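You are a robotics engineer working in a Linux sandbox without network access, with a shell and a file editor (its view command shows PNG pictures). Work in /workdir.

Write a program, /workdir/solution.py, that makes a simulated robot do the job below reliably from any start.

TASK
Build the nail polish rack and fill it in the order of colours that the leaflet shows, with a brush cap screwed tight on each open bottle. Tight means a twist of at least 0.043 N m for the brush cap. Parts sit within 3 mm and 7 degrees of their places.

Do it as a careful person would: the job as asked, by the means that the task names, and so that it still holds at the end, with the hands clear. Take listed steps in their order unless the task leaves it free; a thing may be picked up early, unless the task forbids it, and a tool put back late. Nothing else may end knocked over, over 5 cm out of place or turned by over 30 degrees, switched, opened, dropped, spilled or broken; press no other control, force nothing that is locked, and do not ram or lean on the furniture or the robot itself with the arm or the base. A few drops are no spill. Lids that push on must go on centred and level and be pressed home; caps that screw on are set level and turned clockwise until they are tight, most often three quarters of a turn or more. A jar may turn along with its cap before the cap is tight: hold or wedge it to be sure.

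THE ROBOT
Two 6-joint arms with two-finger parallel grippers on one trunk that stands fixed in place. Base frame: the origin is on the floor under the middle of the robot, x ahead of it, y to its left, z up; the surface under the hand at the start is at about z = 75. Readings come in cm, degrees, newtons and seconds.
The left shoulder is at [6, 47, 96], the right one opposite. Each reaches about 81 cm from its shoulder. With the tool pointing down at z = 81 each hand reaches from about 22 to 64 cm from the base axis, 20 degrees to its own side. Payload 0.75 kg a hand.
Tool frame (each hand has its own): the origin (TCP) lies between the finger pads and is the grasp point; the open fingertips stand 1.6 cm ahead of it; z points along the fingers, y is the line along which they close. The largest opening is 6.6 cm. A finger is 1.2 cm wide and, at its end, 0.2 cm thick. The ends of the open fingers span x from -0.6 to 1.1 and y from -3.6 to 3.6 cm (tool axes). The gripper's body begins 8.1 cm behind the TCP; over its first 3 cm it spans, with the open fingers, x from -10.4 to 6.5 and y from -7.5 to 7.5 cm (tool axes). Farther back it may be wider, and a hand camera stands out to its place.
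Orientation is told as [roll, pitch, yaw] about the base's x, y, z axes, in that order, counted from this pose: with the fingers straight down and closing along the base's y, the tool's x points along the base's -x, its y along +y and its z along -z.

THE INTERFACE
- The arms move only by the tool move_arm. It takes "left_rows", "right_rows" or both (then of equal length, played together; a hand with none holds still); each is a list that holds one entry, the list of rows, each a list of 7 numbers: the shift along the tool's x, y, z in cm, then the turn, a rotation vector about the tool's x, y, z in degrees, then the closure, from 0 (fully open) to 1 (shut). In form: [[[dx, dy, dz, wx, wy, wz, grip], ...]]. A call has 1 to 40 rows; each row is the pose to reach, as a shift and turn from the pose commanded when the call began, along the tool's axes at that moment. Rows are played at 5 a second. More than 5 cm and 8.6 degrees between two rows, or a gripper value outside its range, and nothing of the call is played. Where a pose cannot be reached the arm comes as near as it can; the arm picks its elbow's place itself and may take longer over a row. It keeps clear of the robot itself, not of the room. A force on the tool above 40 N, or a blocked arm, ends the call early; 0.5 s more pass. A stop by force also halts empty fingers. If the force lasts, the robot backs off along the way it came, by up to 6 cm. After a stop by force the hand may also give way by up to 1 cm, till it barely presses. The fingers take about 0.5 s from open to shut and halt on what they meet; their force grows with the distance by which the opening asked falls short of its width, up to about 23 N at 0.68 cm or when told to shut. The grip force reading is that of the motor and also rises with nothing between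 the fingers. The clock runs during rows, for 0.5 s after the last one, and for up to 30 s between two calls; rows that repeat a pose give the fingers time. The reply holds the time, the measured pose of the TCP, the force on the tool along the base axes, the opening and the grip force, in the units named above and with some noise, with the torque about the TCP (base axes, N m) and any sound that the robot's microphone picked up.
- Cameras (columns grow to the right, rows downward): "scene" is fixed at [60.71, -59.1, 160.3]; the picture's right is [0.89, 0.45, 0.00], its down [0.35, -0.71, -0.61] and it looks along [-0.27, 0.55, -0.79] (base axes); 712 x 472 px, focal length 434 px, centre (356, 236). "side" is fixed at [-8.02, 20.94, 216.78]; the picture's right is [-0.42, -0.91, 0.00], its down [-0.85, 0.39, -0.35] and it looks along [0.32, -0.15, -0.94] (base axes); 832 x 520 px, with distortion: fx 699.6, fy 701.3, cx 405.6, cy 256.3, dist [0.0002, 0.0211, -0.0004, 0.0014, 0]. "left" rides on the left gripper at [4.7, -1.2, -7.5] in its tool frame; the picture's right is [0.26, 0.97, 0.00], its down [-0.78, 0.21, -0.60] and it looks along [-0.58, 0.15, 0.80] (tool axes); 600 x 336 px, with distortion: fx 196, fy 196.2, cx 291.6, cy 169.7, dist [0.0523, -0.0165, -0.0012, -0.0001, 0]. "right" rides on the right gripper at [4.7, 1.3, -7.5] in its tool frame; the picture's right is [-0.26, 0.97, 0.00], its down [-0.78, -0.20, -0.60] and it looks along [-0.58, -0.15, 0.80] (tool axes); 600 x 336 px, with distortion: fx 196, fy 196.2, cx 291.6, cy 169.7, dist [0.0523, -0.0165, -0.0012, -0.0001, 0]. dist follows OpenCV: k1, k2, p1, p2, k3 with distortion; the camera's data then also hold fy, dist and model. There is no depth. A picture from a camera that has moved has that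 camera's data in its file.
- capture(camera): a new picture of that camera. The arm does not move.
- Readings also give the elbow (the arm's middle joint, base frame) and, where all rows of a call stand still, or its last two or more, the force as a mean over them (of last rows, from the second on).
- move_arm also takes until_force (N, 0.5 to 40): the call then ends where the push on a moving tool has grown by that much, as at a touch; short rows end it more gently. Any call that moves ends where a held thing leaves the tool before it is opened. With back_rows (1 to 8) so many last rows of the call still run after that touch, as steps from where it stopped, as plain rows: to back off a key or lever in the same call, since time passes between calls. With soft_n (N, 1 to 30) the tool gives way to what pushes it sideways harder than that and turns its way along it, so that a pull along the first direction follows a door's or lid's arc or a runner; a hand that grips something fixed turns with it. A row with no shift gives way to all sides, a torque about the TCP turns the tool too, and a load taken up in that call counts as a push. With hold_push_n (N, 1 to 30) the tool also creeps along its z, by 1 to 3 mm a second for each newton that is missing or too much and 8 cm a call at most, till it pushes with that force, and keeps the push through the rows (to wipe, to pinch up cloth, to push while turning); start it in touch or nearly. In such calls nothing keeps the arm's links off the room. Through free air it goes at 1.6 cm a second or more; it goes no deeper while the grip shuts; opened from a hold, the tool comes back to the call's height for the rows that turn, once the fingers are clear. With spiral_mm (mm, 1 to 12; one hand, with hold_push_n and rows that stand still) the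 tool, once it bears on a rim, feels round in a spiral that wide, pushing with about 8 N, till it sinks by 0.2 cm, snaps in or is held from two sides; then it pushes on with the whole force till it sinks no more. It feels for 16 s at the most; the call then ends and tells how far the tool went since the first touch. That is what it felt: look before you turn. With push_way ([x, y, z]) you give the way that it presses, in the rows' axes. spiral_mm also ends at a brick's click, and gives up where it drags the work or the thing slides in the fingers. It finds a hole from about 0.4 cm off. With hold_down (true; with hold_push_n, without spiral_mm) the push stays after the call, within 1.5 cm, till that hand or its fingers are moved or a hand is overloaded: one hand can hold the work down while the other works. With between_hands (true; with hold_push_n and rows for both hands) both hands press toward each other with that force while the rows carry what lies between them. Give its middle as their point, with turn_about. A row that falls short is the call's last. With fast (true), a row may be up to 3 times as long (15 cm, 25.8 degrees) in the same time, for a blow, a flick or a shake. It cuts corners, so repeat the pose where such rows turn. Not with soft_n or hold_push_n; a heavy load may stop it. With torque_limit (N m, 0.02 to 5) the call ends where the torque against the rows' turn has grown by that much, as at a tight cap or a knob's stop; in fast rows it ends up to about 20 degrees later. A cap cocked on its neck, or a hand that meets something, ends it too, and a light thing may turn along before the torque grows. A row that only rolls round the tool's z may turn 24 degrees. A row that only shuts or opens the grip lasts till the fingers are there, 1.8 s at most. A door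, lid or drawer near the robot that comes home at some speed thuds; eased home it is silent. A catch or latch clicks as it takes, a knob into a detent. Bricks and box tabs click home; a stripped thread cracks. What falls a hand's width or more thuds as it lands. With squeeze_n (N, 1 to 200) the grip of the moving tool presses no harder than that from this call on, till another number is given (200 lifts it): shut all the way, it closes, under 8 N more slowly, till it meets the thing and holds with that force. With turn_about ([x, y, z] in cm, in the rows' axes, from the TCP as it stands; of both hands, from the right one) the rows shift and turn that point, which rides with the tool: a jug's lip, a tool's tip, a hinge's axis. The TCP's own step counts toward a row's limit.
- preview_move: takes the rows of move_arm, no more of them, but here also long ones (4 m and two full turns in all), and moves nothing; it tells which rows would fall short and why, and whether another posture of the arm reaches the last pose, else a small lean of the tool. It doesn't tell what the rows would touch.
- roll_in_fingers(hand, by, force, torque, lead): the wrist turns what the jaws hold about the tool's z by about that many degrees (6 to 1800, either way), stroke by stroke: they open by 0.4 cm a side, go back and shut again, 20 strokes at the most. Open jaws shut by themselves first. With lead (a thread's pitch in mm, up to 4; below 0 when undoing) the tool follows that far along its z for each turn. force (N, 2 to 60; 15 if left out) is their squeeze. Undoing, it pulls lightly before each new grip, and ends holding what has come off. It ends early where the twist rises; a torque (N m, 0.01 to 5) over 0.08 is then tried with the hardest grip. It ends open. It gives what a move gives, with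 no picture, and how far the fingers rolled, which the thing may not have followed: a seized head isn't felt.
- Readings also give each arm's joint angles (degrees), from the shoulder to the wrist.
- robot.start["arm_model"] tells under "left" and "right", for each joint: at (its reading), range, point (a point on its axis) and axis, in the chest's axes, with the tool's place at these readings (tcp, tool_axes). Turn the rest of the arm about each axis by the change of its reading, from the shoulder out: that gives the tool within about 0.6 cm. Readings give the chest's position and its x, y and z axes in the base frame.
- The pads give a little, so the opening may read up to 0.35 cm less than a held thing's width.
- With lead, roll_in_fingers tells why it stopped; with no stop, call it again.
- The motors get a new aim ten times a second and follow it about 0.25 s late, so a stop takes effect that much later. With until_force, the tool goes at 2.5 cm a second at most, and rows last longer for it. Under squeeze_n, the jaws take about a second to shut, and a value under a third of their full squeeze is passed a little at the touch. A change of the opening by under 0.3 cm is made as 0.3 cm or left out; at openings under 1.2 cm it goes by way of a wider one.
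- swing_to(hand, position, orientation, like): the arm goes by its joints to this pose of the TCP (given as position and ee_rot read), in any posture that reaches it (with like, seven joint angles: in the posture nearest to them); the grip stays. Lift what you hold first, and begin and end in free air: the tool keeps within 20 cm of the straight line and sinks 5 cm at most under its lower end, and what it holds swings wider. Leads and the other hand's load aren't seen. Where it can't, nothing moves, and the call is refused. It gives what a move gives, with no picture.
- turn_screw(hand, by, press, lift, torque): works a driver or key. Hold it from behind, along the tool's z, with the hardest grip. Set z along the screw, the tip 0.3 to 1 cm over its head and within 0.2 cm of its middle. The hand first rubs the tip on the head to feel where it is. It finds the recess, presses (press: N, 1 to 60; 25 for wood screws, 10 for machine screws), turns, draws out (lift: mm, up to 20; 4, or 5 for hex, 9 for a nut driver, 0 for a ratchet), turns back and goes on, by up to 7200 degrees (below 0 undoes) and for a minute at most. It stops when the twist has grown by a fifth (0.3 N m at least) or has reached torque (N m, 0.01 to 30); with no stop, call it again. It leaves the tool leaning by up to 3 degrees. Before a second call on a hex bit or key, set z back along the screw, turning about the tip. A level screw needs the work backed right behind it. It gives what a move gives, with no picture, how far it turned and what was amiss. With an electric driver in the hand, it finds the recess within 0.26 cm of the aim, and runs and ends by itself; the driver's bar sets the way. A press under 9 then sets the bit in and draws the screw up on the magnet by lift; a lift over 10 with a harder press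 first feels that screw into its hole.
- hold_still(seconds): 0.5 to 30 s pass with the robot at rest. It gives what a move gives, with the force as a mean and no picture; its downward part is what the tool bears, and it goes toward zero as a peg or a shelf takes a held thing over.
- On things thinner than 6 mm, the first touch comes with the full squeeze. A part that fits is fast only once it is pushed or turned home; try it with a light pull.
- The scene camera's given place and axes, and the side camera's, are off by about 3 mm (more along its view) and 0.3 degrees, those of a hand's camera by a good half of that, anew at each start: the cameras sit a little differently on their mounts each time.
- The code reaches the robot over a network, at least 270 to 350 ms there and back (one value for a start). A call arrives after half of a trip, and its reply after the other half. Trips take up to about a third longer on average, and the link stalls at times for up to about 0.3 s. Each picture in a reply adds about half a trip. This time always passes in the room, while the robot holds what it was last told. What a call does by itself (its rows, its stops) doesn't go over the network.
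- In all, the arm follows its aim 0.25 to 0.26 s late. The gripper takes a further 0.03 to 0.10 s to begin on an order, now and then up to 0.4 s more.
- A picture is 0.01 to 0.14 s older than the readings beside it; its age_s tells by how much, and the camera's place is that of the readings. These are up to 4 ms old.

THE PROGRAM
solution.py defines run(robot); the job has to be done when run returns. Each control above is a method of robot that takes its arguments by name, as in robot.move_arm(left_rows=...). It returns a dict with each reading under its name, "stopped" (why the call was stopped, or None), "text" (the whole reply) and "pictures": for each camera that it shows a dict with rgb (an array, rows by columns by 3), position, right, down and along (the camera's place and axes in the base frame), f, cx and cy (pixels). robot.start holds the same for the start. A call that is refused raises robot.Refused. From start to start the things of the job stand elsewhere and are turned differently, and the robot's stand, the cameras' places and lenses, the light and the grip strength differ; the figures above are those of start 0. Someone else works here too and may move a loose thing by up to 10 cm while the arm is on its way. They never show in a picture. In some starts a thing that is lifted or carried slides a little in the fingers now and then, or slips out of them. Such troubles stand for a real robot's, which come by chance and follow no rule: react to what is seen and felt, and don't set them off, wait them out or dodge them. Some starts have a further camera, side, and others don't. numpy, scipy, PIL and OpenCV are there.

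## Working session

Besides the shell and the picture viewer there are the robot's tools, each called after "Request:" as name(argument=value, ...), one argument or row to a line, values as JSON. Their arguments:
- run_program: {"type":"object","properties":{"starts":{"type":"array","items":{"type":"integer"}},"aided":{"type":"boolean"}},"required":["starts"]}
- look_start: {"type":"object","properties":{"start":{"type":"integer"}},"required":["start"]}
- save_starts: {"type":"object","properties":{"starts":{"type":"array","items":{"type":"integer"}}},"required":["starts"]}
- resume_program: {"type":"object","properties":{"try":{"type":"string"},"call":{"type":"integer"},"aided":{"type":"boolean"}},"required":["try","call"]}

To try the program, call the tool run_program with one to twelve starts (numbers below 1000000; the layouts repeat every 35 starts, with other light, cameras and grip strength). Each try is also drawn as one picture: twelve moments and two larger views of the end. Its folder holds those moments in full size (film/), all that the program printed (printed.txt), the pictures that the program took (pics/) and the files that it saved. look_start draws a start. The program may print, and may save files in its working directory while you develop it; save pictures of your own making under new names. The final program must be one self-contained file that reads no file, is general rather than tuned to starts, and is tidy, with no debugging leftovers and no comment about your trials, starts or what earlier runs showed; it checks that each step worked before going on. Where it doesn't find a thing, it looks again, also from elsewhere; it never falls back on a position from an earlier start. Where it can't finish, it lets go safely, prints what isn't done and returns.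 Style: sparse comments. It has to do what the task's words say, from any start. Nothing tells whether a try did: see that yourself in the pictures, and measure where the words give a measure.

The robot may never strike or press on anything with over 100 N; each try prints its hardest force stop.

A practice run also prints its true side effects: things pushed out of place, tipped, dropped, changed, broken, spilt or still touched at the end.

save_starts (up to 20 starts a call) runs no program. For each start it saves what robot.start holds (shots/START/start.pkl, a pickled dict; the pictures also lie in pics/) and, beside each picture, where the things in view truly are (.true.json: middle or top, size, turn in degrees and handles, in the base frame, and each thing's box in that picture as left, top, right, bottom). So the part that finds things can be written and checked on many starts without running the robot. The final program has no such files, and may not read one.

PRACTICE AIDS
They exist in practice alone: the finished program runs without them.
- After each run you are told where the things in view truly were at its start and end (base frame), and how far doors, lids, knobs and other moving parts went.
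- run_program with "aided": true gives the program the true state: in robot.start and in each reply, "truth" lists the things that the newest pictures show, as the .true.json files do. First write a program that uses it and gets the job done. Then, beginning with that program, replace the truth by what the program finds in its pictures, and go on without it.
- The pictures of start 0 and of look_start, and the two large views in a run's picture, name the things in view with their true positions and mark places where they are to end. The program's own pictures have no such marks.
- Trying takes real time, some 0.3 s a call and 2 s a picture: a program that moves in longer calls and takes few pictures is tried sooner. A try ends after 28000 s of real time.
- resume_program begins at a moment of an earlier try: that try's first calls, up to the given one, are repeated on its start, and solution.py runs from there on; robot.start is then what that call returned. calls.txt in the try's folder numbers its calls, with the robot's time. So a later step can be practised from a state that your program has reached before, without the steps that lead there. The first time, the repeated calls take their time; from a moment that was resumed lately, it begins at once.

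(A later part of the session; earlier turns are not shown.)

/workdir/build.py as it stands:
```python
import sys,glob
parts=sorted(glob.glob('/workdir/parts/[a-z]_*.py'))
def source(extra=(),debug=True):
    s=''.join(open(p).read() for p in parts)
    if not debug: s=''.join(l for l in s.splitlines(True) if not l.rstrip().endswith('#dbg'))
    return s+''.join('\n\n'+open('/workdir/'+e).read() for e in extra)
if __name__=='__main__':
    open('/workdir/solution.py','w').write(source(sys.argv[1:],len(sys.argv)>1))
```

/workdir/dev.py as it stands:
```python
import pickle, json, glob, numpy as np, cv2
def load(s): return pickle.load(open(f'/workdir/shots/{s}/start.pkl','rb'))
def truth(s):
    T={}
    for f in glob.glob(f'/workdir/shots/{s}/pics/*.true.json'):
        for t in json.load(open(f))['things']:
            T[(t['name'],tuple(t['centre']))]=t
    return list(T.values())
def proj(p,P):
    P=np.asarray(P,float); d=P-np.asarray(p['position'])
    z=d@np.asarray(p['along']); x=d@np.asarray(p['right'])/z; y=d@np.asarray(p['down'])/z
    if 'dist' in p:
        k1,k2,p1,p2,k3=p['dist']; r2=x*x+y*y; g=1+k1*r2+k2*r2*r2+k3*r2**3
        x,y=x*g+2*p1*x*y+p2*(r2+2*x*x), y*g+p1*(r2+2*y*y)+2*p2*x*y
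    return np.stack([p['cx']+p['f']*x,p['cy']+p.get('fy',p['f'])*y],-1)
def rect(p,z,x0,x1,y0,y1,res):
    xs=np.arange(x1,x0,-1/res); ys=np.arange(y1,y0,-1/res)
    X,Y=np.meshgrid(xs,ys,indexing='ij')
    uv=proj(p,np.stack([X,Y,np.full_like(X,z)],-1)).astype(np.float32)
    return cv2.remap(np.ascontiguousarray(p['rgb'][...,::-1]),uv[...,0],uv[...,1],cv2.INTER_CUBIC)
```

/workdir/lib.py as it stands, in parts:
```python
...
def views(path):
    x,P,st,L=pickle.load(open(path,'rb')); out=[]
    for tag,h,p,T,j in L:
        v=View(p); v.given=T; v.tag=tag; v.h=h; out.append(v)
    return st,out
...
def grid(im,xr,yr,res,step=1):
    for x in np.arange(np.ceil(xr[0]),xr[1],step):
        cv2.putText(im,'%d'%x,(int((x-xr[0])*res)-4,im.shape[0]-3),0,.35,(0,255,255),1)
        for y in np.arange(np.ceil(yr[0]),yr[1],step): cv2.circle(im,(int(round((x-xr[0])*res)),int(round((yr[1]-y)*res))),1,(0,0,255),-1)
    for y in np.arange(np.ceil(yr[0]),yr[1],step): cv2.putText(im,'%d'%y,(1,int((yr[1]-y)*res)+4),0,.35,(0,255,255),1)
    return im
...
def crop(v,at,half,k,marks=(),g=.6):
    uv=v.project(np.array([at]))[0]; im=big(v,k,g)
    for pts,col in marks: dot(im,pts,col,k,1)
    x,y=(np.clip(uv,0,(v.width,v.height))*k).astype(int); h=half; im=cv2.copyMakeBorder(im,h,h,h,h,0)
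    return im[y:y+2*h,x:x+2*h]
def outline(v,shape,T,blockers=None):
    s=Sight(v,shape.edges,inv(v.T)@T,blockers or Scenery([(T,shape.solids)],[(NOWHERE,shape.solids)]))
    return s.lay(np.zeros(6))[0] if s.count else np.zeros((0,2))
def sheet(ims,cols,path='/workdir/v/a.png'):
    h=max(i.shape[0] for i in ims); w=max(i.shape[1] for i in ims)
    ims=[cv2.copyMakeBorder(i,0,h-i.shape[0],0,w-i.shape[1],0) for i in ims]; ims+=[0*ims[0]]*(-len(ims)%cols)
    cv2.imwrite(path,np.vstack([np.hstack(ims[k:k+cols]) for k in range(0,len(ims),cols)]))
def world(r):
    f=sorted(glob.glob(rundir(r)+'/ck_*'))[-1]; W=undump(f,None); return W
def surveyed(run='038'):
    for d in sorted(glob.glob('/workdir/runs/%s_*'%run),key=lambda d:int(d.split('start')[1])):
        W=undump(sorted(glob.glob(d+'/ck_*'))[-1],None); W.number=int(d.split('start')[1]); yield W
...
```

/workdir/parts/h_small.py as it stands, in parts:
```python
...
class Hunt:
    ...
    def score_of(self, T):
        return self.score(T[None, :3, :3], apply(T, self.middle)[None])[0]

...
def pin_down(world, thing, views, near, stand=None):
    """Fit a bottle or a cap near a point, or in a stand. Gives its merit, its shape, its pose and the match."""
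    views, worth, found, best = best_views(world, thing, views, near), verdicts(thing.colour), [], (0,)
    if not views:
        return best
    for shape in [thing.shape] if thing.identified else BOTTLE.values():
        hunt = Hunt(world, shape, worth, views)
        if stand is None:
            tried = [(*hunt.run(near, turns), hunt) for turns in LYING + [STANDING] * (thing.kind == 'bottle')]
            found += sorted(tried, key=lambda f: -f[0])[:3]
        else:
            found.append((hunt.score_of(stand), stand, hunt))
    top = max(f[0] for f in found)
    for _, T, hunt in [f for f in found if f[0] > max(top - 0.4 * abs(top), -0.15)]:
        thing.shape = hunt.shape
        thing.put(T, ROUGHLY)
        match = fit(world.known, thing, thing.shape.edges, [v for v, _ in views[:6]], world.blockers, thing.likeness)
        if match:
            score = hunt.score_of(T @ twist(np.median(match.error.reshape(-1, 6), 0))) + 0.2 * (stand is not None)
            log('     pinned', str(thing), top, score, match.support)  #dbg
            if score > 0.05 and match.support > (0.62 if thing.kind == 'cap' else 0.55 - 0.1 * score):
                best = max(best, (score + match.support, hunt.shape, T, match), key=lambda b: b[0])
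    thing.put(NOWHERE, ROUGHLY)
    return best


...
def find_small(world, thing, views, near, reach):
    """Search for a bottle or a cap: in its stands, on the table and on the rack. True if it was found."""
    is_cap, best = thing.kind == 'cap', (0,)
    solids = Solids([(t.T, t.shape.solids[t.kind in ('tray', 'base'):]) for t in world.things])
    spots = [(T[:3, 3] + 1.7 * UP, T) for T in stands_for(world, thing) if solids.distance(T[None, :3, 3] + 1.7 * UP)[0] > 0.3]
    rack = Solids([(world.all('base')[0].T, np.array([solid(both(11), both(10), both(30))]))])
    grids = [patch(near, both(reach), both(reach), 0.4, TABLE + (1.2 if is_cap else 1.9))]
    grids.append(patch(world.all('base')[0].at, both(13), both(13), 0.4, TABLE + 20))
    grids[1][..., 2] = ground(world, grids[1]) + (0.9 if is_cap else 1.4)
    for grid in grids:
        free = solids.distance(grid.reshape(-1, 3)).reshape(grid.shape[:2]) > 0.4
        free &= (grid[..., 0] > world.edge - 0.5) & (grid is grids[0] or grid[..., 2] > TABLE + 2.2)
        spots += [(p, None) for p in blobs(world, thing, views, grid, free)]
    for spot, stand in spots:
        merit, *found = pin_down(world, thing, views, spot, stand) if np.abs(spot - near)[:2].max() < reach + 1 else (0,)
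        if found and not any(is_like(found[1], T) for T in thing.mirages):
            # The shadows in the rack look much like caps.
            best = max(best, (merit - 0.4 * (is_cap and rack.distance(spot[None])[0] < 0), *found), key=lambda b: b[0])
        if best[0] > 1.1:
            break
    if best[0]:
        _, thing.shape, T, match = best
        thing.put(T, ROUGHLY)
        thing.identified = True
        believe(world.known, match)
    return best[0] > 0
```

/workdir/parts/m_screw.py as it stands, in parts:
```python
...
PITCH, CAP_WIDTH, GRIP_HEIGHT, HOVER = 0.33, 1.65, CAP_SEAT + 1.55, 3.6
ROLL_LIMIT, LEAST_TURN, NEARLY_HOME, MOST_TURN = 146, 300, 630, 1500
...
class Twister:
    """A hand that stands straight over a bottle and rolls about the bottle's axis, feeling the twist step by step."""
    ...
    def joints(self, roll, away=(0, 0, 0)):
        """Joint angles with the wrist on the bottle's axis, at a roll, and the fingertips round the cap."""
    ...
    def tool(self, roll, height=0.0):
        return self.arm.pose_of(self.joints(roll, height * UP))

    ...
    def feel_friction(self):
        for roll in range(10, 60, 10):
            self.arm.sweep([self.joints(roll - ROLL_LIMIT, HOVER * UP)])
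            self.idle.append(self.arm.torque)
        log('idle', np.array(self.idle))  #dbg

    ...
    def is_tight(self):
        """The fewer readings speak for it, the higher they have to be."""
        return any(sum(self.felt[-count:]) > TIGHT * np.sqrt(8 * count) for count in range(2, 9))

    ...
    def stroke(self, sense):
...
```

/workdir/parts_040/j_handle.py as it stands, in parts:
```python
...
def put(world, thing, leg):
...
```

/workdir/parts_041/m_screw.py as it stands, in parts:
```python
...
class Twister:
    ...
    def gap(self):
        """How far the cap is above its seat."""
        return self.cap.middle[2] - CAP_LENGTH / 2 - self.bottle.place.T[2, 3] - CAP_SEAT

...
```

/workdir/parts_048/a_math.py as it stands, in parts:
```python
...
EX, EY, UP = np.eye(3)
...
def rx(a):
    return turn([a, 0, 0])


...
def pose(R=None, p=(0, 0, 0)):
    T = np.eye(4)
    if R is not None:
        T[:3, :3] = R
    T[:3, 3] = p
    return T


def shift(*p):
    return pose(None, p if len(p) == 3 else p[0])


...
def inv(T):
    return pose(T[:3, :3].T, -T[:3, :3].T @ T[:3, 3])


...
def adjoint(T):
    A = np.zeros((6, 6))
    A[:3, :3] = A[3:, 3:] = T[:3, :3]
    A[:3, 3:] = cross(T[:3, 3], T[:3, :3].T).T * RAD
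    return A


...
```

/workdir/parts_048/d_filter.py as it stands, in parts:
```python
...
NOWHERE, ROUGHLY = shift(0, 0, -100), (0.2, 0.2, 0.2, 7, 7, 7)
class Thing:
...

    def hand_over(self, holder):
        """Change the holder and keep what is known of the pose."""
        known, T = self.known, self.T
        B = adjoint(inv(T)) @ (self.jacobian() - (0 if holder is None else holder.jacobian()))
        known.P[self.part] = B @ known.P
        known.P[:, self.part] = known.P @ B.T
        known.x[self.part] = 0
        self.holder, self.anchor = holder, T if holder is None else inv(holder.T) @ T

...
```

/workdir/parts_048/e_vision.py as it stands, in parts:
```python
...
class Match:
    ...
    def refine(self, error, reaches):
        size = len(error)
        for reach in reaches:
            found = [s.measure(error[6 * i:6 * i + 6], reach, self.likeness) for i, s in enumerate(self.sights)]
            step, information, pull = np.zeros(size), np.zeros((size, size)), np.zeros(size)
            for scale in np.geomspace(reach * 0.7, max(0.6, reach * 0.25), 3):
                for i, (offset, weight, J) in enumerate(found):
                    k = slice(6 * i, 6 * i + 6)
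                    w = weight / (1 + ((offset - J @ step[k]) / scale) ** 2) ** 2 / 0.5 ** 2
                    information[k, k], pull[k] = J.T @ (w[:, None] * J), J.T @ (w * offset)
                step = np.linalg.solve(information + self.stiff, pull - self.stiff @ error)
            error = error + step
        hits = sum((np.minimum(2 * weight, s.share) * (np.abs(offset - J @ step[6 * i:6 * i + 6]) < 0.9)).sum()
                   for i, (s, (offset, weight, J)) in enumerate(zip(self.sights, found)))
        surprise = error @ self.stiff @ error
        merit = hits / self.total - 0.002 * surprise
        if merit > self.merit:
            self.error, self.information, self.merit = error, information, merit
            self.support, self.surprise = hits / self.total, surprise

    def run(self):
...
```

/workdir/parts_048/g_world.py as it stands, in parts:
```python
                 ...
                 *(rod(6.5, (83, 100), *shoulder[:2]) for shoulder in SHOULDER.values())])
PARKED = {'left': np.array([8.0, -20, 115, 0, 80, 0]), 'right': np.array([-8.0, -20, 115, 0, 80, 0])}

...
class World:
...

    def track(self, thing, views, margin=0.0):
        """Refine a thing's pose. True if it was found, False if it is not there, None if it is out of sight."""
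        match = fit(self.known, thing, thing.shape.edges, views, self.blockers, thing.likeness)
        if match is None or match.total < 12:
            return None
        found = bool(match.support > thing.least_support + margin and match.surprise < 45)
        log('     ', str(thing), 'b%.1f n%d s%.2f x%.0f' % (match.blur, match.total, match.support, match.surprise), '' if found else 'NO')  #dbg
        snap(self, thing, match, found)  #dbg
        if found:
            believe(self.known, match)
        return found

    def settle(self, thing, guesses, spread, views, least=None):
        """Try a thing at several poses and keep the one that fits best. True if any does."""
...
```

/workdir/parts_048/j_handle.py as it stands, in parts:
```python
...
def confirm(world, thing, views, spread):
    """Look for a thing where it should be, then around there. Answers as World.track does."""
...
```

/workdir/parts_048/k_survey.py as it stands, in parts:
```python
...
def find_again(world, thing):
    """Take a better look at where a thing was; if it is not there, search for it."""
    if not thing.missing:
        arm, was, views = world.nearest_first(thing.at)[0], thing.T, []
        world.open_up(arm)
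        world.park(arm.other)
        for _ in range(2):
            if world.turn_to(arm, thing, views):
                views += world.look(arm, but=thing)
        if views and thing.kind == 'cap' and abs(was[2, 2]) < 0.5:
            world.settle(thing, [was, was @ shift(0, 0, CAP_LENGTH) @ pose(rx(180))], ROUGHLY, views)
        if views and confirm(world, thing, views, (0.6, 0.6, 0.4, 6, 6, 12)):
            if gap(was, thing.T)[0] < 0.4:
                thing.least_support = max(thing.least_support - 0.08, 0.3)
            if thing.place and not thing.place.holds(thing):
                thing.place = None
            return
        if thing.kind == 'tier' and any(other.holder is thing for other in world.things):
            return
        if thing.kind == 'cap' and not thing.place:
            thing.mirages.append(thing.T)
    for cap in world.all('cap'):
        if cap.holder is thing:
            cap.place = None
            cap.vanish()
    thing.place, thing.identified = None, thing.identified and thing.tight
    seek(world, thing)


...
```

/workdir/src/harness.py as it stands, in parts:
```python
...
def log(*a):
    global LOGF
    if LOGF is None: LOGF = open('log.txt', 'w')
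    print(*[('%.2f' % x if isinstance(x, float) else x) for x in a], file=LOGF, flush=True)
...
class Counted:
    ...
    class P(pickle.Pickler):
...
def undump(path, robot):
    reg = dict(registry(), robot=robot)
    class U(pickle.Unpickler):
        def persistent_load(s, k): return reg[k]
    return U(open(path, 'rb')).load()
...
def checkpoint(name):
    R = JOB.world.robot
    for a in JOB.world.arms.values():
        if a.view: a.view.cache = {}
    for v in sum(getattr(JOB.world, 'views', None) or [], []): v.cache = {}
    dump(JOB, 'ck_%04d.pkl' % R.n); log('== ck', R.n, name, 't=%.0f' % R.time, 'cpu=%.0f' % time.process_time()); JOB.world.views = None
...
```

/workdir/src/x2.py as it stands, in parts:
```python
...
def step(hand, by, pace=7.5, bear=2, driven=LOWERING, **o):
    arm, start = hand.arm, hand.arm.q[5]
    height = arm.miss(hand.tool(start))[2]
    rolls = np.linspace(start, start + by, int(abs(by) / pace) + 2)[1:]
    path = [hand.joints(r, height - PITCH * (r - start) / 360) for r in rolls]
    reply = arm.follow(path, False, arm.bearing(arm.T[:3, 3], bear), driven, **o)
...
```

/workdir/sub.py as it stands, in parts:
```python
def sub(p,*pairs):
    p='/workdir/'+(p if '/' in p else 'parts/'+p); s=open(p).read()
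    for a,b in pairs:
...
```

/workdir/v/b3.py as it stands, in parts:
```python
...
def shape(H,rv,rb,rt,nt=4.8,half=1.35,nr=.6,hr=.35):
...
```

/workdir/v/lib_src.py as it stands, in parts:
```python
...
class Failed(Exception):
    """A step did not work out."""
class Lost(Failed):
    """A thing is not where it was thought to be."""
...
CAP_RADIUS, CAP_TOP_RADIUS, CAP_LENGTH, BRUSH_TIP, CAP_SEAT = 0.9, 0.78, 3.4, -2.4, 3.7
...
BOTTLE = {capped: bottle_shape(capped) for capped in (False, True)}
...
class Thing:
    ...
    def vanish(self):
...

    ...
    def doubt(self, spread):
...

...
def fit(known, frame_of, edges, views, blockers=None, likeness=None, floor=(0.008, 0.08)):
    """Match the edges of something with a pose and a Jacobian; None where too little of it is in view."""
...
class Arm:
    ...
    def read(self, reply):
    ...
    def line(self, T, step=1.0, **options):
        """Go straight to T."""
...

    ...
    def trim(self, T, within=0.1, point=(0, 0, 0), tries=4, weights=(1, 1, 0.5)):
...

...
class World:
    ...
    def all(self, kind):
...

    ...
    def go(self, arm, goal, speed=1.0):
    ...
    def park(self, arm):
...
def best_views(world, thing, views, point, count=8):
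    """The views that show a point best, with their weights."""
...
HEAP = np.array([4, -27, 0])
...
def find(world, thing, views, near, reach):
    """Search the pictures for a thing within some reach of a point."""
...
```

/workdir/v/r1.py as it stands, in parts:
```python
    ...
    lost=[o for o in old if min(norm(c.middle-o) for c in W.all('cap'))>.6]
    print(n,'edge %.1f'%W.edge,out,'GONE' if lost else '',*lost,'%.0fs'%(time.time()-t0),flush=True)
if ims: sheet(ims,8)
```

View /workdir/v/a.png

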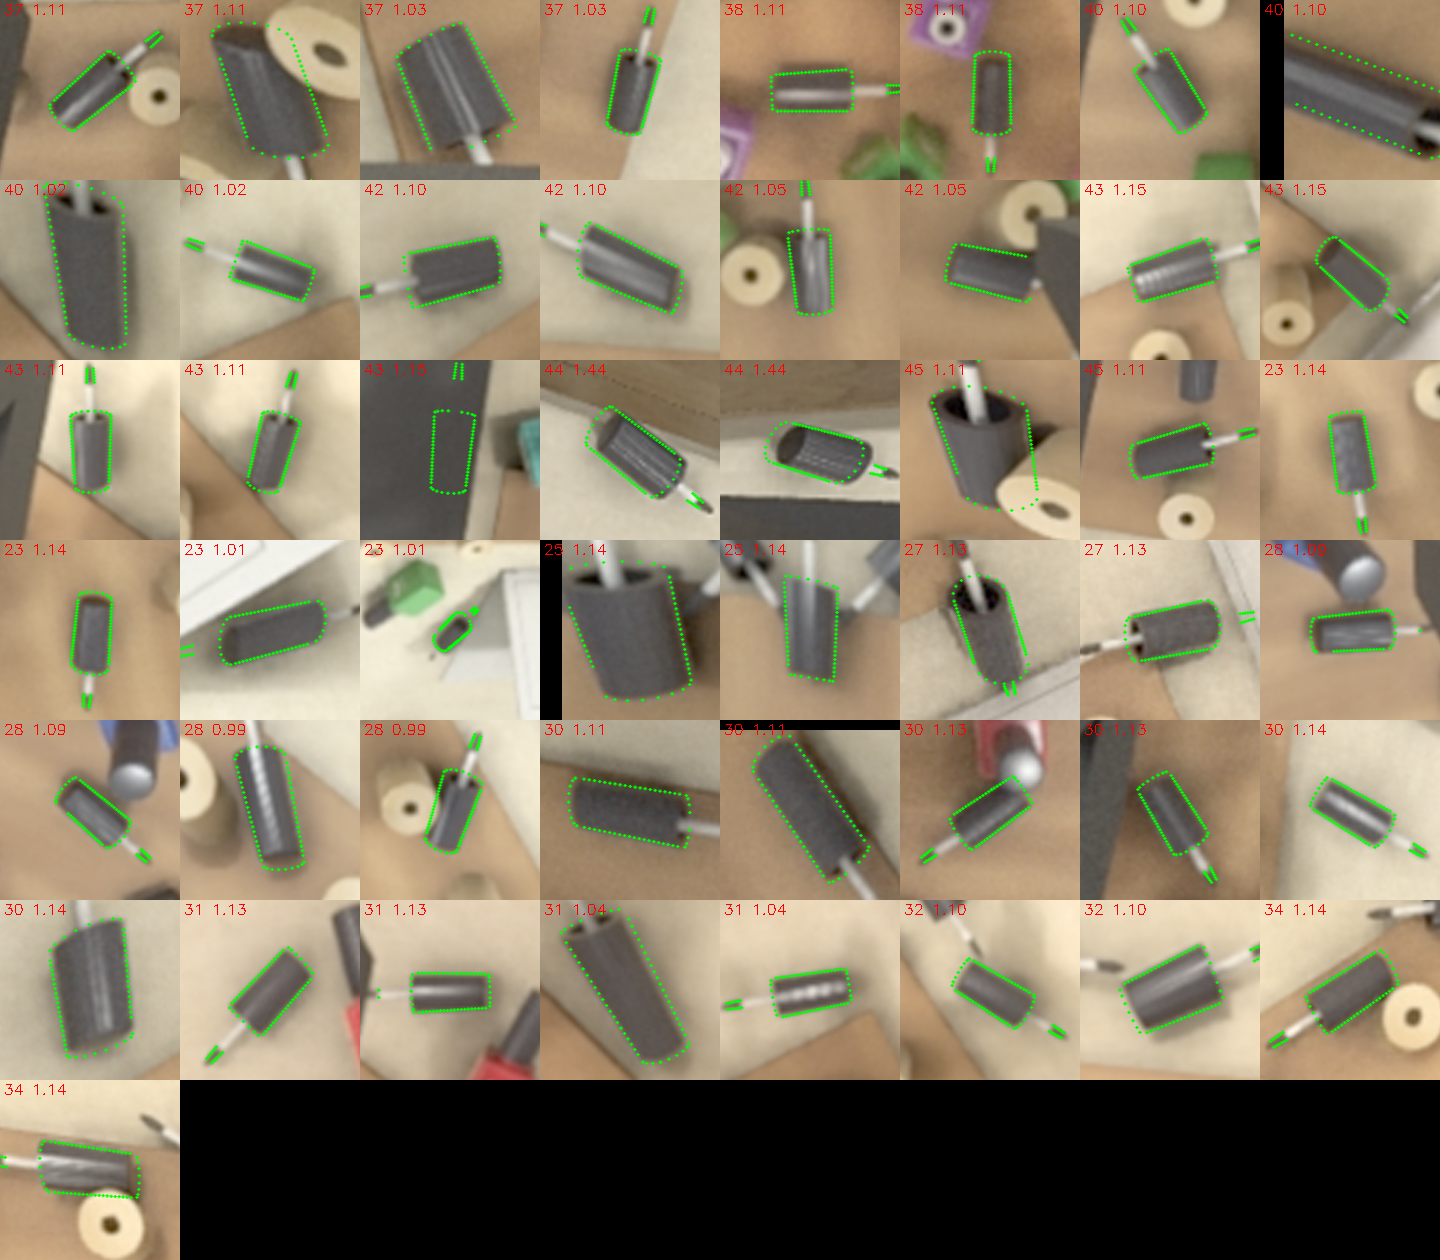

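```bash
cd /workdir; cat parts/l_site.py; grep -n "def find_table_edge" -A22 parts/*.py
```

```text
# ---------------------------------------------------------------- where to build

STRIP, STRIP_OPENING = 1.47, 1.95
BASE_GRASPS = pinches(BASE, *[((x, y, BASE_TOP), 0.75, STRIP, (0, 180), tilts(30), 0.05 * abs(y))
                              for x in both(10 - STRIP / 2) for y in (-2.2, 1.2, 4.6)])


def site_cost(sites, order, open_colours):
    """How hard it is for the hands to reach all places of a rack that stands at each of these poses."""
    def effort(name, point, ways, most=44):
        leans = np.array([heading(a) * np.sin(t * RAD) + np.cos(t * RAD) * UP for a in ways for t in range(0, most + 1, 11)])
        wrists = (point + HAND * leans) @ sites[:, :3, :3].transpose(0, 2, 1) + sites[:, None, :3, 3]
        far = np.linalg.norm(wrists - SHOULDER[name], axis=2)
        return (2 * (1 - leans[:, 2] ** 2) + (np.maximum(far - 55.5, 0) / 2.4) ** 2 + 20 * (far > 59)).min(1)

    def either(first, second, *how):
        return np.minimum(effort(first, *how), effort(second, *how) + 3)

    cost = sum(either('left', 'right', np.array([x, ROW_Y + 0.6, 3.9]), (90, 270)) for x in both(SLOT_X))
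    cost += sum(either('left', 'right', tier_pose(row)[:3, 3] + 1.3 * UP, (0, 180)) for row in (-1, 0, 1))
    for colour, (row, column) in order.items():
        floor = pocket_pose(row, column)[:3, 3]
        cost += 0.6 * either('right', 'left', floor + 3 * UP, SQUARE if row == 1 else (0, 180, 270), 33)
        if colour in open_colours:
            cost += 2 * np.minimum(*(effort(name, floor + 6.7 * UP, [0], 0) for name in SHOULDER))
    return cost


def choose_site(world, base, order, stuck):
    """A better pose for the base with the hand and grasp that drag it there and the things in its way, or None."""
    turns = np.arange(-90, 91, 10)
    spots = patch((world.edge, world.middle[1]), (8, 24), (-7, 7), 1, base.at[2]).reshape(-1, 3)
    sites = np.array([base.T] + [flat(*p, yaw_of(base.T) + a) for p in spots for a in turns])
    effort = np.r_[-1, (0.05 * np.linalg.norm(spots - base.at, axis=1)[:, None] + np.abs(turns) / 60).ravel()]
    costs = site_cost(sites, order, [b.colour for b in world.all('bottle') if b.shape is BOTTLE[False]]) + effort
    overhang = world.edge + 0.5 - sites[:, 0, 3] + np.abs(sites[:, 0, :2]) @ BASE.solids[0, 3:5]
    costs += np.maximum(overhang, 0) ** 2 + np.maximum(31 - sites[:, 0, 3], 0) ** 2 / 4
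    loose = [t for t in world.loose() if t not in stuck]
    fixed = Solids([(t.T, t.shape.solids) for t in world.things if t is not base and t not in loose] + [(pose(), ROOM[1:])])
    outline = BASE.skin[BASE.skin[:, 2] < -0.7]
    least_room = min(fixed.distance(apply(base.T, outline)).min() - 0.2, 1.2)
    best = (costs[0], None)
    for cost, site in sorted(zip(costs[1:], sites[1:]), key=lambda c: c[0]):
        if cost >= best[0]:
            break
        way = [between(base.T, site, s) for s in np.linspace(0, 1, 7)]
        if fixed.distance(apply(site, outline)).min() < 1.2 or min(fixed.distance(apply(T, outline)).min() for T in way) < least_room:
            continue
        swept = Solids([(T, BASE.solids) for T in way])
        blocking = [t for t in loose if swept.distance(apply(t.T, t.shape.skin)).min() < 0.7]
        cost += 0.8 * len(blocking)
        if cost < best[0]:
            grasp = drag_grasp(world, world.obstacles(without=[base, *blocking]), way)
            if grasp and cost + grasp[0] < best[0]:
                best = (cost + grasp[0], (way, *grasp[1:], blocking))
    log('site', costs[0], best[0], best[1] and (best[1][0][-1][:2, 3], wrap(yaw_of(best[1][0][-1]) - yaw_of(base.T)), best[1][1].name, [str(t) for t in best[1][3]]))  #dbg
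    return best[1]


def drag_grasp(world, solids, way):
    """The cost, hand and grasp by which the strip beside a slot can be led along these poses, or None."""
    costs = BASE_GRASPS.cost + 2 * (1 - BASE_GRASPS.T[:, 2, 2] ** 2)
    for k, arm in itertools.product(np.argsort(costs), world.arms.values()):
        tools, path = [T @ BASE_GRASPS.T[k] for T in way], []
        for T in [backed(tools[0], 5.5), *tools, backed(tools[-1], 5)]:
            path.append(arm.solve(T))
            if joint_room(path[-1]) < 3:
                break
        else:
            if np.abs(np.diff(path, axis=0)).max() < 45 and all(clearance(solids, T, STRIP_OPENING) > 0.2 for T in tools):
                return costs[k], arm, BASE_GRASPS.T[k]
    return None


def drag(world, base, arm, grasp, site):
    pinch(world, arm, base, grasp, STRIP, STRIP_OPENING)
    held, start = inv(base.T) @ arm.T, base.T
    far, turned = gap(start, site)
    shares = np.linspace(0, 1, int(far / 0.6 + turned / 3) + 3)[1:]
    path = [arm.solve(between(start, site, s) @ held) for s in shares]
    arm.follow([q for q in path if q is not None], False)
    arm.line(arm.T, free=False)
    reached = arm.T @ inv(held)
    arm.release(STRIP_OPENING)
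    arm.line(backed(arm.T, 5), 0.6)
    base.put(flat(*reached[:2, 3], start[2, 3], yaw_of(reached)), (0.7, 0.7, 0.02, 0.03, 0.03, 5))
    world.open_up(arm)
    world.turn_to(arm, base)
    check_on(world, base, [arm], (1.5, 1.5, 0, 0, 0, 8))
    log('dragged', base.at - site[:3, 3], wrap(yaw_of(base.T) - yaw_of(site)))  #dbg
parts/h_space.py:5:def find_table_edge(world, views):
parts/h_space.py-6-    grid = patch(world.middle, (-30, -15), (-45, 45), 0.25, TABLE)[:, ::6]
parts/h_space.py-7-    total, weight = 0, 1e-3
parts/h_space.py-8-    for view in views:
parts/h_space.py-9-        at, far, shown = view.spots(grid)
parts/h_space.py-10-        good = shown * (view.T[0, 3] > grid[..., 0] - 3) / far ** 2
parts/h_space.py-11-        total, weight = total + (good * PALETTE[view.tones[at], TONE['table']]).sum(1), weight + good.sum(1)
parts/h_space.py-12-    share = total / weight
parts/h_space.py-13-    return grid[np.argmin(np.cumsum(share - share[-12:].mean() / 2)), 0, 0]
parts/h_space.py-14-
parts/h_space.py-15-
parts/h_space.py-16-def find_dryer(world, views):
parts/h_space.py-17-    """The one big white thing beside the bottles' tray."""
parts/h_space.py-18-    grid = patch(world.middle, (-20, 36), (-72, -30), 1.0, TABLE + 5)
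parts/h_space.py-19-    total, weight = 0, 1e-3
parts/h_space.py-20-    for view in views:
parts/h_space.py-21-        at, far, shown = view.spots(grid)
parts/h_space.py-22-        total, weight = total + shown * PALETTE[view.tones[at], TONE['white']] / far ** 2, weight + shown / far ** 2
parts/h_space.py-23-    score = cv2.blur(np.float32(total / weight), (21, 19), borderType=cv2.BORDER_CONSTANT)
parts/h_space.py-24-    near = grid[np.unravel_index(score.argmax(), score.shape)]
parts/h_space.py-25-    if score.max() > 0.4:
parts/h_space.py-26-        guesses, spread = [flat(near[0], near[1] + y, TABLE, 0) for y in (0, -2)], (1.2, 1.5, 0.02, 0.03, 0.03, 3)
parts/h_space.py-27-        world.settle(world.add('dryer', DRYER, guesses[0], spread), guesses, spread, views, 0.2)
```

```bash
cd /workdir; cat > /tmp/e2.py <<'EOF'
from sub import sub
sub('d_filter.py',
('''    def hand_over(self, holder):''','''    def reframe(self, T):
        """Move the thing by T in its own frame and keep what is known of the pose."""
        known, A = self.known, adjoint(inv(T))
        self.anchor = self.local @ T
        known.x[self.part] = 0
        known.P[self.part] = A @ known.P[self.part]
        known.P[:, self.part] = known.P[:, self.part] @ A.T

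    def hand_over(self, holder):'''))
sub('g_world.py',
('''    def track(self, thing, views, margin=0.0):
        """Refine a thing's pose. True if it was found, False if it is not there, None if it is out of sight."""
        match = fit(self.known, thing, thing.shape.edges, views, self.blockers, thing.likeness)
''','''    def match(self, thing, views):
        """Fit a thing to pictures. A cap looks much the same end for end, so it is turned round if its brush shows there."""
        match = fit(self.known, thing, thing.shape.edges, views, self.blockers, thing.likeness)
        if match and thing.kind == 'cap' and match.support < 0.85:
            thing.reframe(END_FOR_END)
            other = fit(self.known, thing, thing.shape.edges, views, self.blockers, thing.likeness)
            log('      ends', match.support, match.total, other and (other.support, other.total))  #dbg
            if other and other.total > 25 and other.support > max(match.support + 0.12, 0.7):
                log('      REVERSED')  #dbg
                return other
            thing.reframe(END_FOR_END)
        return match

    def track(self, thing, views, margin=0.0):
        """Refine a thing's pose. True if it was found, False if it is not there, None if it is out of sight."""
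        match = self.match(thing, views)
'''),
('''PARKED = {''','''END_FOR_END = pose(rx(180), CAP_LENGTH * UP)
PARKED = {'''))
sub('h_small.py',
('''        match = fit(world.known, thing, thing.shape.edges, [v for v, _ in views[:6]], world.blockers, thing.likeness)
        if match:
            score = hunt.score_of(T @''','''        match = world.match(thing, [v for v, _ in views[:6]])
        if match:
            T = thing.T
            score = hunt.score_of(T @'''),
('''(grid[..., 0] > world.edge - 0.5)''','''(grid[..., 0] > max(world.edge - 0.5, 21 * is_cap))'''))
sub('k_survey.py',
('''        if views and thing.kind == 'cap' and abs(was[2, 2]) < 0.5:
            world.settle(thing, [was, was @ shift(0, 0, CAP_LENGTH) @ pose(rx(180))], ROUGHLY, views)
''','''        if views and thing.kind == 'cap' and abs(was[2, 2]) < 0.5:
            _, _, T, match = pin_down(world, thing, views, thing.middle)
'''))
EOF
sed -n 1,60p parts/a_math.py
```

```text
"""Builds the nail polish rack, fills it as the leaflet shows and screws the brush caps on.

Lengths are in cm and angles in degrees. Poses are 4 x 4 matrices.
"""
import contextlib
import copy
import functools
import itertools

import cv2
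import numpy as np
from scipy.ndimage import gaussian_filter
from scipy.optimize import linear_sum_assignment
from scipy.spatial.transform import Rotation

cv2.setNumThreads(1)

EX, EY, UP = np.eye(3)
RAD = np.pi / 180
FINGERS_DOWN = np.diag([-1.0, 1.0, -1.0])


class Failed(Exception):
    """A step did not work out."""


class Lost(Failed):
    """A thing is not where it was thought to be."""

    def __init__(self, thing, how='is not where it was'):
        super().__init__(f'the {thing} {how}')
        self.thing = thing


# ---------------------------------------------------------------- poses

def unit(v):
    return v / (np.linalg.norm(v, axis=-1, keepdims=True) + 1e-12)


def norm(v):
    return float(np.linalg.norm(v))


def dots(a, b):
    return np.einsum('...i,...i->...', a, b)


def cross(a, b):
    a, b = np.asarray(a), np.asarray(b)
    return a[..., [1, 2, 0]] * b[..., [2, 0, 1]] - a[..., [2, 0, 1]] * b[..., [1, 2, 0]]


def angle(a, b):
    return float(np.arccos(np.clip(unit(a) @ unit(b), -1, 1)) / RAD)


def wrap(a, period=360):
    return (a + period / 2) % period - period / 2
```

```bash
cd /workdir; python3 - <<'EOF'
s=open('/tmp/e2.py').read()
s=s.replace("""'''        if views and thing.kind == 'cap' and abs(was[2, 2]) < 0.5:
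            _, _, T, match = pin_down(world, thing, views, thing.middle)
'''))""","""'''        if views and thing.kind == 'cap' and abs(was[2, 2]) < 0.5 and not find(world, thing, views, thing.middle, 3):
            thing.put(was, ROUGHLY)
'''))""")
s+='''
sub('j_handle.py',
("""    arm.held.doubt((0.03, 0.005, 0.03, 0.1, 0.6, 0.1))
    return confirm(world, arm.held, views, (0.4, 0.02, 0.4, 1, 10, 1))
""","""    thing, was = arm.held, arm.held.local
    thing.doubt((0.03, 0.005, 0.03, 0.1, 0.6, 0.1))
    found = confirm(world, thing, views, (0.4, 0.02, 0.4, 1, 10, 1))
    if gap(was, thing.local)[1] > 90:
        raise Failed(f'the {thing} is held the wrong way round')
    return found
"""),
("""            arm.line(tool(1.2))
            arm.trim(tool(1.2), 0.07)
""","""            arm.trim(tool(2.0), 0.12, tries=3)
            arm.trim(tool(1.2), 0.07, tries=5)
"""))
sub('m_screw.py',
("""def screw(world, bottle):
    \\"\\"\\"Turn the cap stroke by stroke till it resists with more than the twist that is asked for.\\"\\"\\"
    hand = Twister(world, bottle)
    world.park(hand.arm.other)
    world.go(hand.arm, hand.joints(-ROLL_LIMIT, HOVER * UP))
    hand.feel_friction()
    for _ in range(9):
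        hand.stroke(1)
        bottle.shape = BOTTLE[True]
        world.things = [thing for thing in world.things if thing not in hand.caps]
        checkpoint('stroke')  #dbg
        if hand.is_tight() and bottle.turned > LEAST_TURN:
            return
        if hand.is_tight():
            # A cap that binds this early is cocked.
            hand.felt = [0.0]
            hand.stroke(-1)
        elif bottle.turned > MOST_TURN:
            break
    raise Failed(f'the cap on the {bottle} does not tighten')
""","""    def join(self, joined):
        \\"\\"\\"Count the bottle and its cap as one thing, or as two again.\\"\\"\\"
        if self.caps:
            self.bottle.shape = BOTTLE[joined]
            self.world.things = [thing for thing in self.world.things if thing not in self.caps] + self.caps * (not joined)

    def tighten(self):
        \\"\\"\\"Turn the cap stroke by stroke till it resists with more than the twist that is asked for.\\"\\"\\"
        bottle = self.bottle
        for _ in range(9):
            self.stroke(1)
            self.join(True)
            checkpoint('stroke')  #dbg
            if self.is_tight() and bottle.turned > LEAST_TURN:
                return
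            if self.is_tight():
                # A cap that binds this early is cocked.
                self.felt = [0.0]
                self.stroke(-1)
            elif bottle.turned > MOST_TURN:
                break
        raise Failed(f'the cap on the {bottle} does not tighten')


def screw(world, bottle):
    hand = Twister(world, bottle)
    world.park(hand.arm.other)
    world.go(hand.arm, hand.joints(-ROLL_LIMIT, HOVER * UP))
    hand.feel_friction()
    try:
        hand.tighten()
    except Failed:
        hand.join(False)
        raise
"""),
("""            raise Lost(self.bottle, 'has no cap where the fingers feel for it')


""","""            raise Lost(self.bottle, 'has no cap where the fingers feel for it')

"""))
'''
open('/tmp/e2.py','w').write(s)
EOF
PYTHONPATH=. python3 /tmp/e2.py && tail -45 parts/m_screw.py | head -20; sed -i "s/    print(n,'edge/    ends=[l for l in L_ if 'REV' in l[0]]\n    print(n,'edge/" v/r1.py; ./py v/r1.py 048,041
```

```text
    def stroke(self, sense):
        arm = self.arm
        if self.grip(-sense * ROLL_LIMIT):
            self.roll(sense)
        held = abs(arm.width - CAP_WIDTH) < 0.45
        arm.release(min(self.opening(arm.q[5]), 3.4))
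        arm.line(self.tool(arm.q[5], HOVER), 0.7)
        if not held:
            raise Lost(self.bottle, 'has no cap where the fingers feel for it')

    def join(self, joined):
        """Count the bottle and its cap as one thing, or as two again."""
        if self.caps:
            self.bottle.shape = BOTTLE[joined]
            self.world.things = [thing for thing in self.world.things if thing not in self.caps] + self.caps * (not joined)

    def tighten(self):
        """Turn the cap stroke by stroke till it resists with more than the twist that is asked for."""
        bottle = self.bottle
35 edge 23.9 ['0.36/0.81', '0.31/0.90', '0.30/0.88', '0.31/0.91']  2s
36 edge 18.7 ['0.30/0.92', '0.45/0.83', '0.32/0.93', '0.33/0.89']  2s
37 edge 18.6 ['0.30/0.81', '0.36/0.88', '0.27/0.89', '0.22/0.82']  5s
38 edge 23.9 ['0.31/0.86', '0.33/0.89', '0.49/0.80', '0.38/0.74']  3s
39 edge 18.6 ['0.43/0.91', '0.40/0.85', '0.43/0.87', '0.38/0.90']  2s
40 edge 16.4 ['0.36/0.82', '0.23/0.87', '0.19/0.81', '0.18/0.83']  4s
41 edge 29.2 ['0.37/0.91', '0.28/0.94', '0.29/0.96', '0.24/0.96']  2s
42 edge 18.6 ['0.34/0.87', '0.41/0.87', '0.22/0.88', '0.31/0.74']  4s
43 edge 16.5 ['0.36/0.79', '0.23/0.89', '0.26/0.90', '0.22/0.86']  4s
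44 edge 29.0 ['0.32/0.96', '0.48/0.96 NEW [ 29.39 -25.46  75.62]', '0.37/0.90', '0.41/0.87'] GONE [ 40.71 -51.37  75.84] 2s
45 edge 18.6 ['0.36/0.86', '0.27/0.93', '0.33/0.78', '0.27/0.92']  3s
46 edge 28.8 ['0.35/0.97', '0.39/0.96', '0.55/0.95', '0.33/0.93']  2s
13 edge 28.8 ['0.39/0.89', '0.39/0.92', '0.44/0.88', '0.30/0.88']  2s
23 edge 23.9 ['0.27/0.88', '0.29/0.91', '0.33/0.86', '0.24/0.77']  3s
24 edge 24.1 ['0.43/0.89', '0.41/0.92', '0.35/0.91', '0.33/0.93']  2s
25 edge 24.0 ['0.41/0.72', '0.34/0.84', '0.45/0.84', '0.44/0.79']  3s
27 edge 23.9 ['0.38/0.89', '0.41/0.72', '0.43/0.90', '0.33/0.95']  2s
28 edge 19.2 ['0.23/0.94', '0.25/0.92', '0.26/0.83', '0.18/0.82 NEW [ 52.36 -31.67  76.46]'] GONE [18.58 -7.04 76.03] 5s
29 edge 19.0 ['0.45/0.88', '0.38/0.92', '0.24/0.92', '0.22/0.67']  4s
30 edge 23.3 ['0.37/0.74', '0.35/0.78', '0.27/0.90', '0.24/0.90']  3s
31 edge 18.6 ['0.31/0.90', '0.23/0.93', '0.24/0.89', '0.17/0.87']  3s
32 edge 18.6 ['0.37/0.83', '0.26/0.90', '0.33/0.90', '0.22/0.88']  3s
33 edge 19.0 ['0.34/0.87', '0.41/0.90', '0.33/0.88', '0.25/0.93']  2s
34 edge 23.9 ['0.27/0.92', '0.25/0.93', '0.35/0.86', '0.29/0.85']  2s
```

```bash
cd /workdir; cat > v/r2.py <<'EOF'
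from lib import *
import lib
L_=[]; lib.log=lambda *a:L_.append(a)
ims=[]
for n,k in ((27,1),(23,3),(25,0),(29,3)):
    d=glob.glob('/workdir/runs/041_start%d'%n)[0]
    J=undump(sorted(glob.glob(d+'/ck_*'))[0],None); W=J.world; V=W.views[1]
    for c in W.all('cap'): c.vanish(); c.mirages=[]
    for i,c in enumerate(W.all('cap')):
        L_.clear(); ok=find(W,c,V,W.middle+HEAP,32)
        if i==k:
            for l in L_: print(n,*[np.round(x,2) if not isinstance(x,(str,type(None))) else x for x in l])
            for v,w in best_views(W,c,V,c.middle,6):
                im=crop(v,c.middle,130,3,[(outline(v,c.shape,c.T),(0,255,0))]); cv2.putText(im,'%d %.2f'%(n,w),(3,14),0,.5,(0,0,255),1); ims.append(im)
            ims+=[0*ims[0]]*(-len(ims)%6)
sheet(ims,6)
EOF
./py v/r2.py | cut -c1-150
```

```text
27       ends 0.72 261.6 [  0.77 308.5 ]
27      pinned cap 0.5 0.41 0.72
27       ends 0.63 269.54 [  0.73 313.84]
27      pinned cap 0.5 0.43 0.63
27       ends 0.77 293.63 [  0.69 246.57]
27      pinned cap 0.5 0.35 0.77Traceback (most recent call last):
    return bound(*args, **kwds)
numpy._core._exceptions._UFuncOutputCastingError: Cannot cast ufunc 'multiply' output from dtype('float64') to dtype('bool') with casting rule 'same_kind'

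During handling of the above exception, another exception occurred:

Traceback (most recent call last):
  File "/workdir/v/r2.py", line 12, in <module>
    for l in L_: print(n,*[np.round(x,2) if not isinstance(x,(str,type(None))) else x for x in l])
                           ~~~~~~~~^^^^^
numpy._core._exceptions._UFuncOutputCastingError: Cannot cast ufunc 'multiply' output from dtype('float64') to dtype('bool') with casting rule 'same_kind'
```

View /workdir/v/a.png

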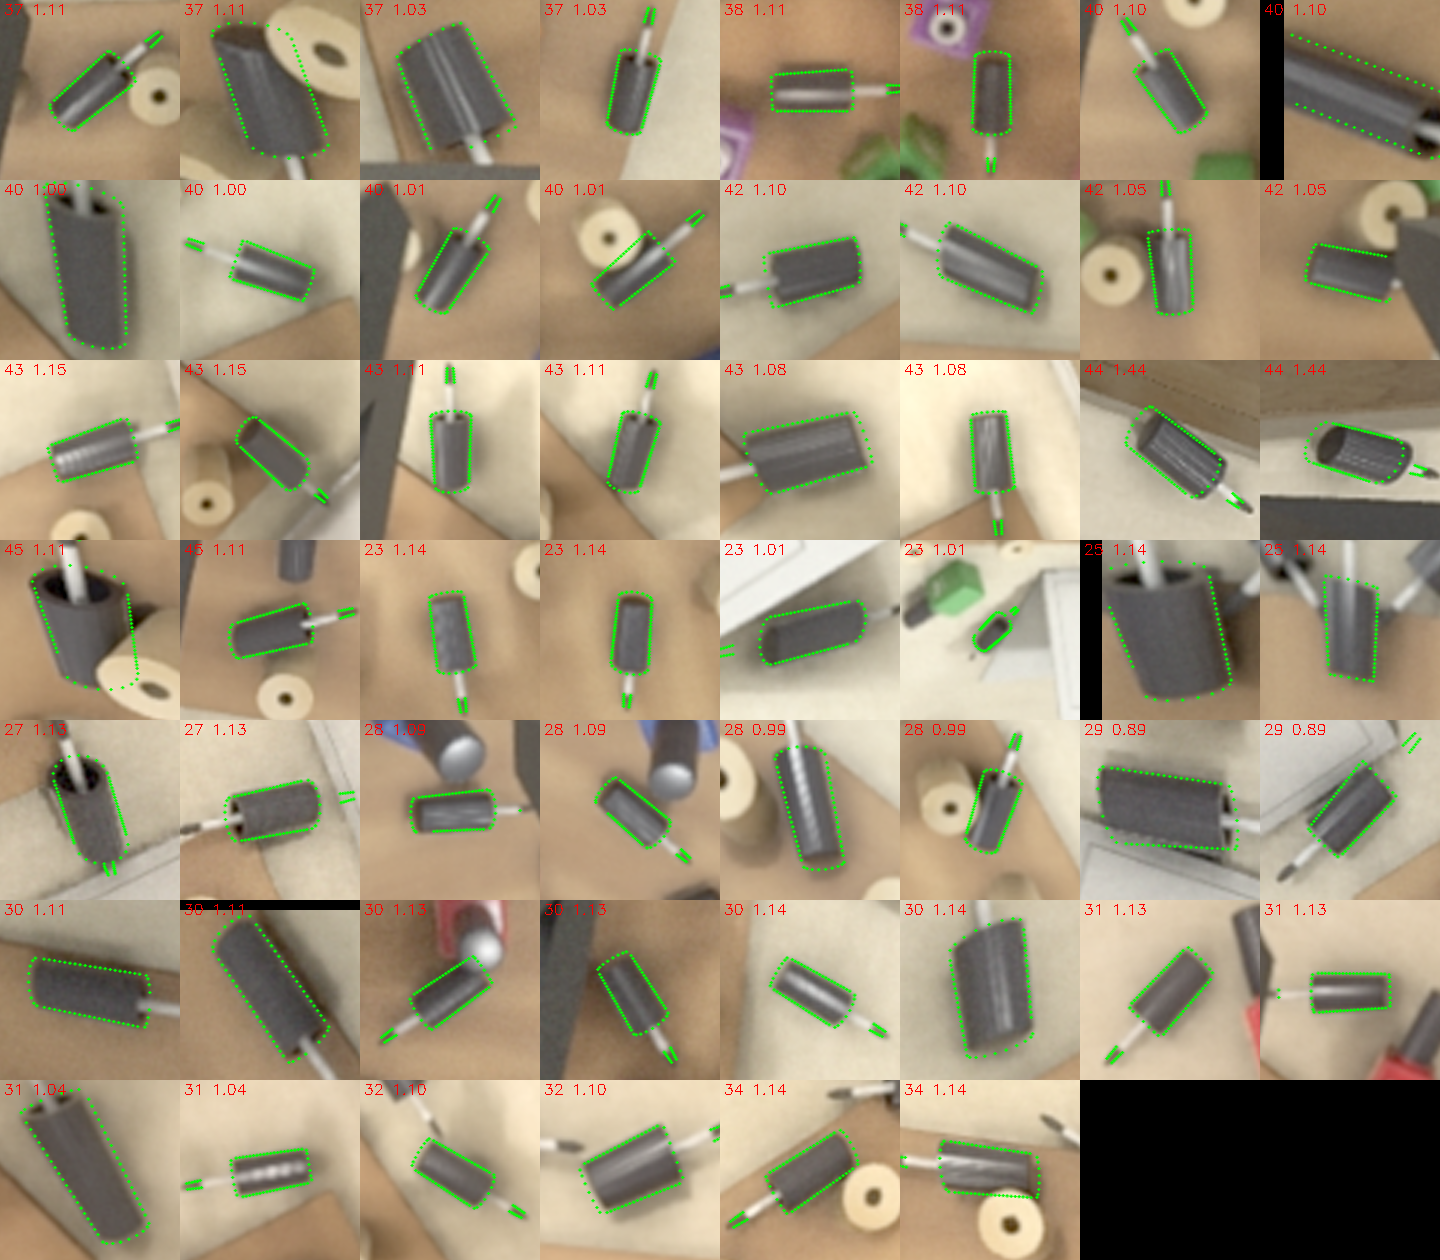

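```bash
cd /workdir; cat > /tmp/e3.py <<'EOF'
from sub import sub
sub('e_vision.py',
('''        hits = sum((np.minimum(2 * weight, s.share) * (np.abs(offset - J @ step[6 * i:6 * i + 6]) < 0.9)).sum()
                   for i, (s, (offset, weight, J)) in enumerate(zip(self.sights, found)))
        surprise = error @ self.stiff @ error
        merit = hits / self.total - 0.002 * surprise
        if merit > self.merit:
            self.error, self.information, self.merit = error, information, merit
            self.support, self.surprise = hits / self.total, surprise
''','''        hits = [np.minimum(2 * weight, s.share) * (np.abs(offset - J @ step[6 * i:6 * i + 6]) < 0.9)
                for i, (s, (offset, weight, J)) in enumerate(zip(self.sights, found))]
        support, surprise = np.concatenate(hits).sum() / self.total, error @ self.stiff @ error
        merit = support - 0.002 * surprise
        if merit > self.merit:
            self.error, self.information, self.merit = error, information, merit
            self.hits, self.support, self.surprise = hits, support, surprise

    def brush(self):
        """Of the edges without paint, how many more are found than missed."""
        return sum((2 * hits - s.share)[s.paint == 0].sum() for s, hits in zip(self.sights, self.hits))
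'''))
sub('g_world.py',
('''        if match and thing.kind == 'cap' and match.support < 0.85:
''','''        if match and thing.kind == 'cap':
'''),
('''            log('      ends', match.support, match.total, other and (other.support, other.total))  #dbg
            if other and other.total > 25 and other.support > max(match.support + 0.12, 0.7):
''','''            log('      ends', match.support, match.brush(), other and other.support, other and other.brush())  #dbg
            if other and other.brush() > max(match.brush(), 0) + 3 and other.support > match.support:
'''))
EOF
PYTHONPATH=. python3 /tmp/e3.py
cat > v/r2.py <<'EOF'
from lib import *
import lib
L_=[]; lib.log=lambda *a:L_.append(a)
ims=[]; D=[]
for pre in ('048','041'):
  for d in sorted(glob.glob('/workdir/runs/%s_*'%pre),key=lambda d:int(d.split('start')[1])):
    n=int(d.split('start')[1])
    J=undump(sorted(glob.glob(d+'/ck_*'))[0],None); W=J.world; V=W.views[1]
    for c in W.all('cap'): c.vanish(); c.mirages=[]
    for i,c in enumerate(W.all('cap')):
        ok=find(W,c,V,W.middle+HEAP,32)
        bv=best_views(W,c,V,c.middle,6)
        im=crop(bv[0][0],c.middle,70,1.6,[(outline(bv[0][0],c.shape,c.T),(0,255,0))]); cv2.putText(im,'%d'%n,(3,14),0,.5,(0,0,255),1); ims.append(im)
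        for v,w in bv[:4]:
            x,P,A=W.known.x.copy(),W.known.P.copy(),c.anchor; c.doubt((.1,.1,.1,2,2,2))
            L_.clear(); m=W.match(c,[v]); W.known.x[:]=x; W.known.P[:]=P; c.anchor=A
            if L_ and L_[0][3] is not None: D.append((n,i,*L_[0][1:]))
D=np.array(D); np.save('v/ends.npy',D)
print(len(D)); print('right brush pct',np.percentile(D[:,3],[1,5,25,50,75])); print('flipped brush pct',np.percentile(D[:,5],[50,75,95,99,100]))
print('false flips'); print(D[(D[:,5]>np.maximum(D[:,3],0)+2)])
print('would correct',np.mean((D[:,3]>np.maximum(D[:,5],0)+3)&(D[:,2]>D[:,4])))
sheet(ims,12)
EOF
./py v/r2.py | cut -c1-150
```

```text
/workdir/v/lib_src.py:848: RuntimeWarning: invalid value encountered in sqrt
  self.blur = max(np.sqrt(dots(J @ prior[6 * i:6 * i + 6, 6 * i:6 * i + 6], J).mean())
Traceback (most recent call last):
  File "/workdir/v/r2.py", line 16, in <module>
    L_.clear(); m=W.match(c,[v]); W.known.x[:]=x; W.known.P[:]=P; c.anchor=A
                  ~~~~~~~^^^^^^^
  File "/workdir/v/lib_src.py", line 1409, in match
    match = fit(self.known, thing, thing.shape.edges, views, self.blockers, thing.likeness)
  File "/workdir/v/lib_src.py", line 911, in fit
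    match = Match(sights, prior, likeness).run()
  File "/workdir/v/lib_src.py", line 892, in run
    self.refine(np.zeros(len(self.prior)), (np.clip(round(2 * self.blur), 3, 7), 3, 2))
                                                    ~~~~~^^^^^^^^^^^^^^^
ValueError: cannot convert float NaN to integer
```

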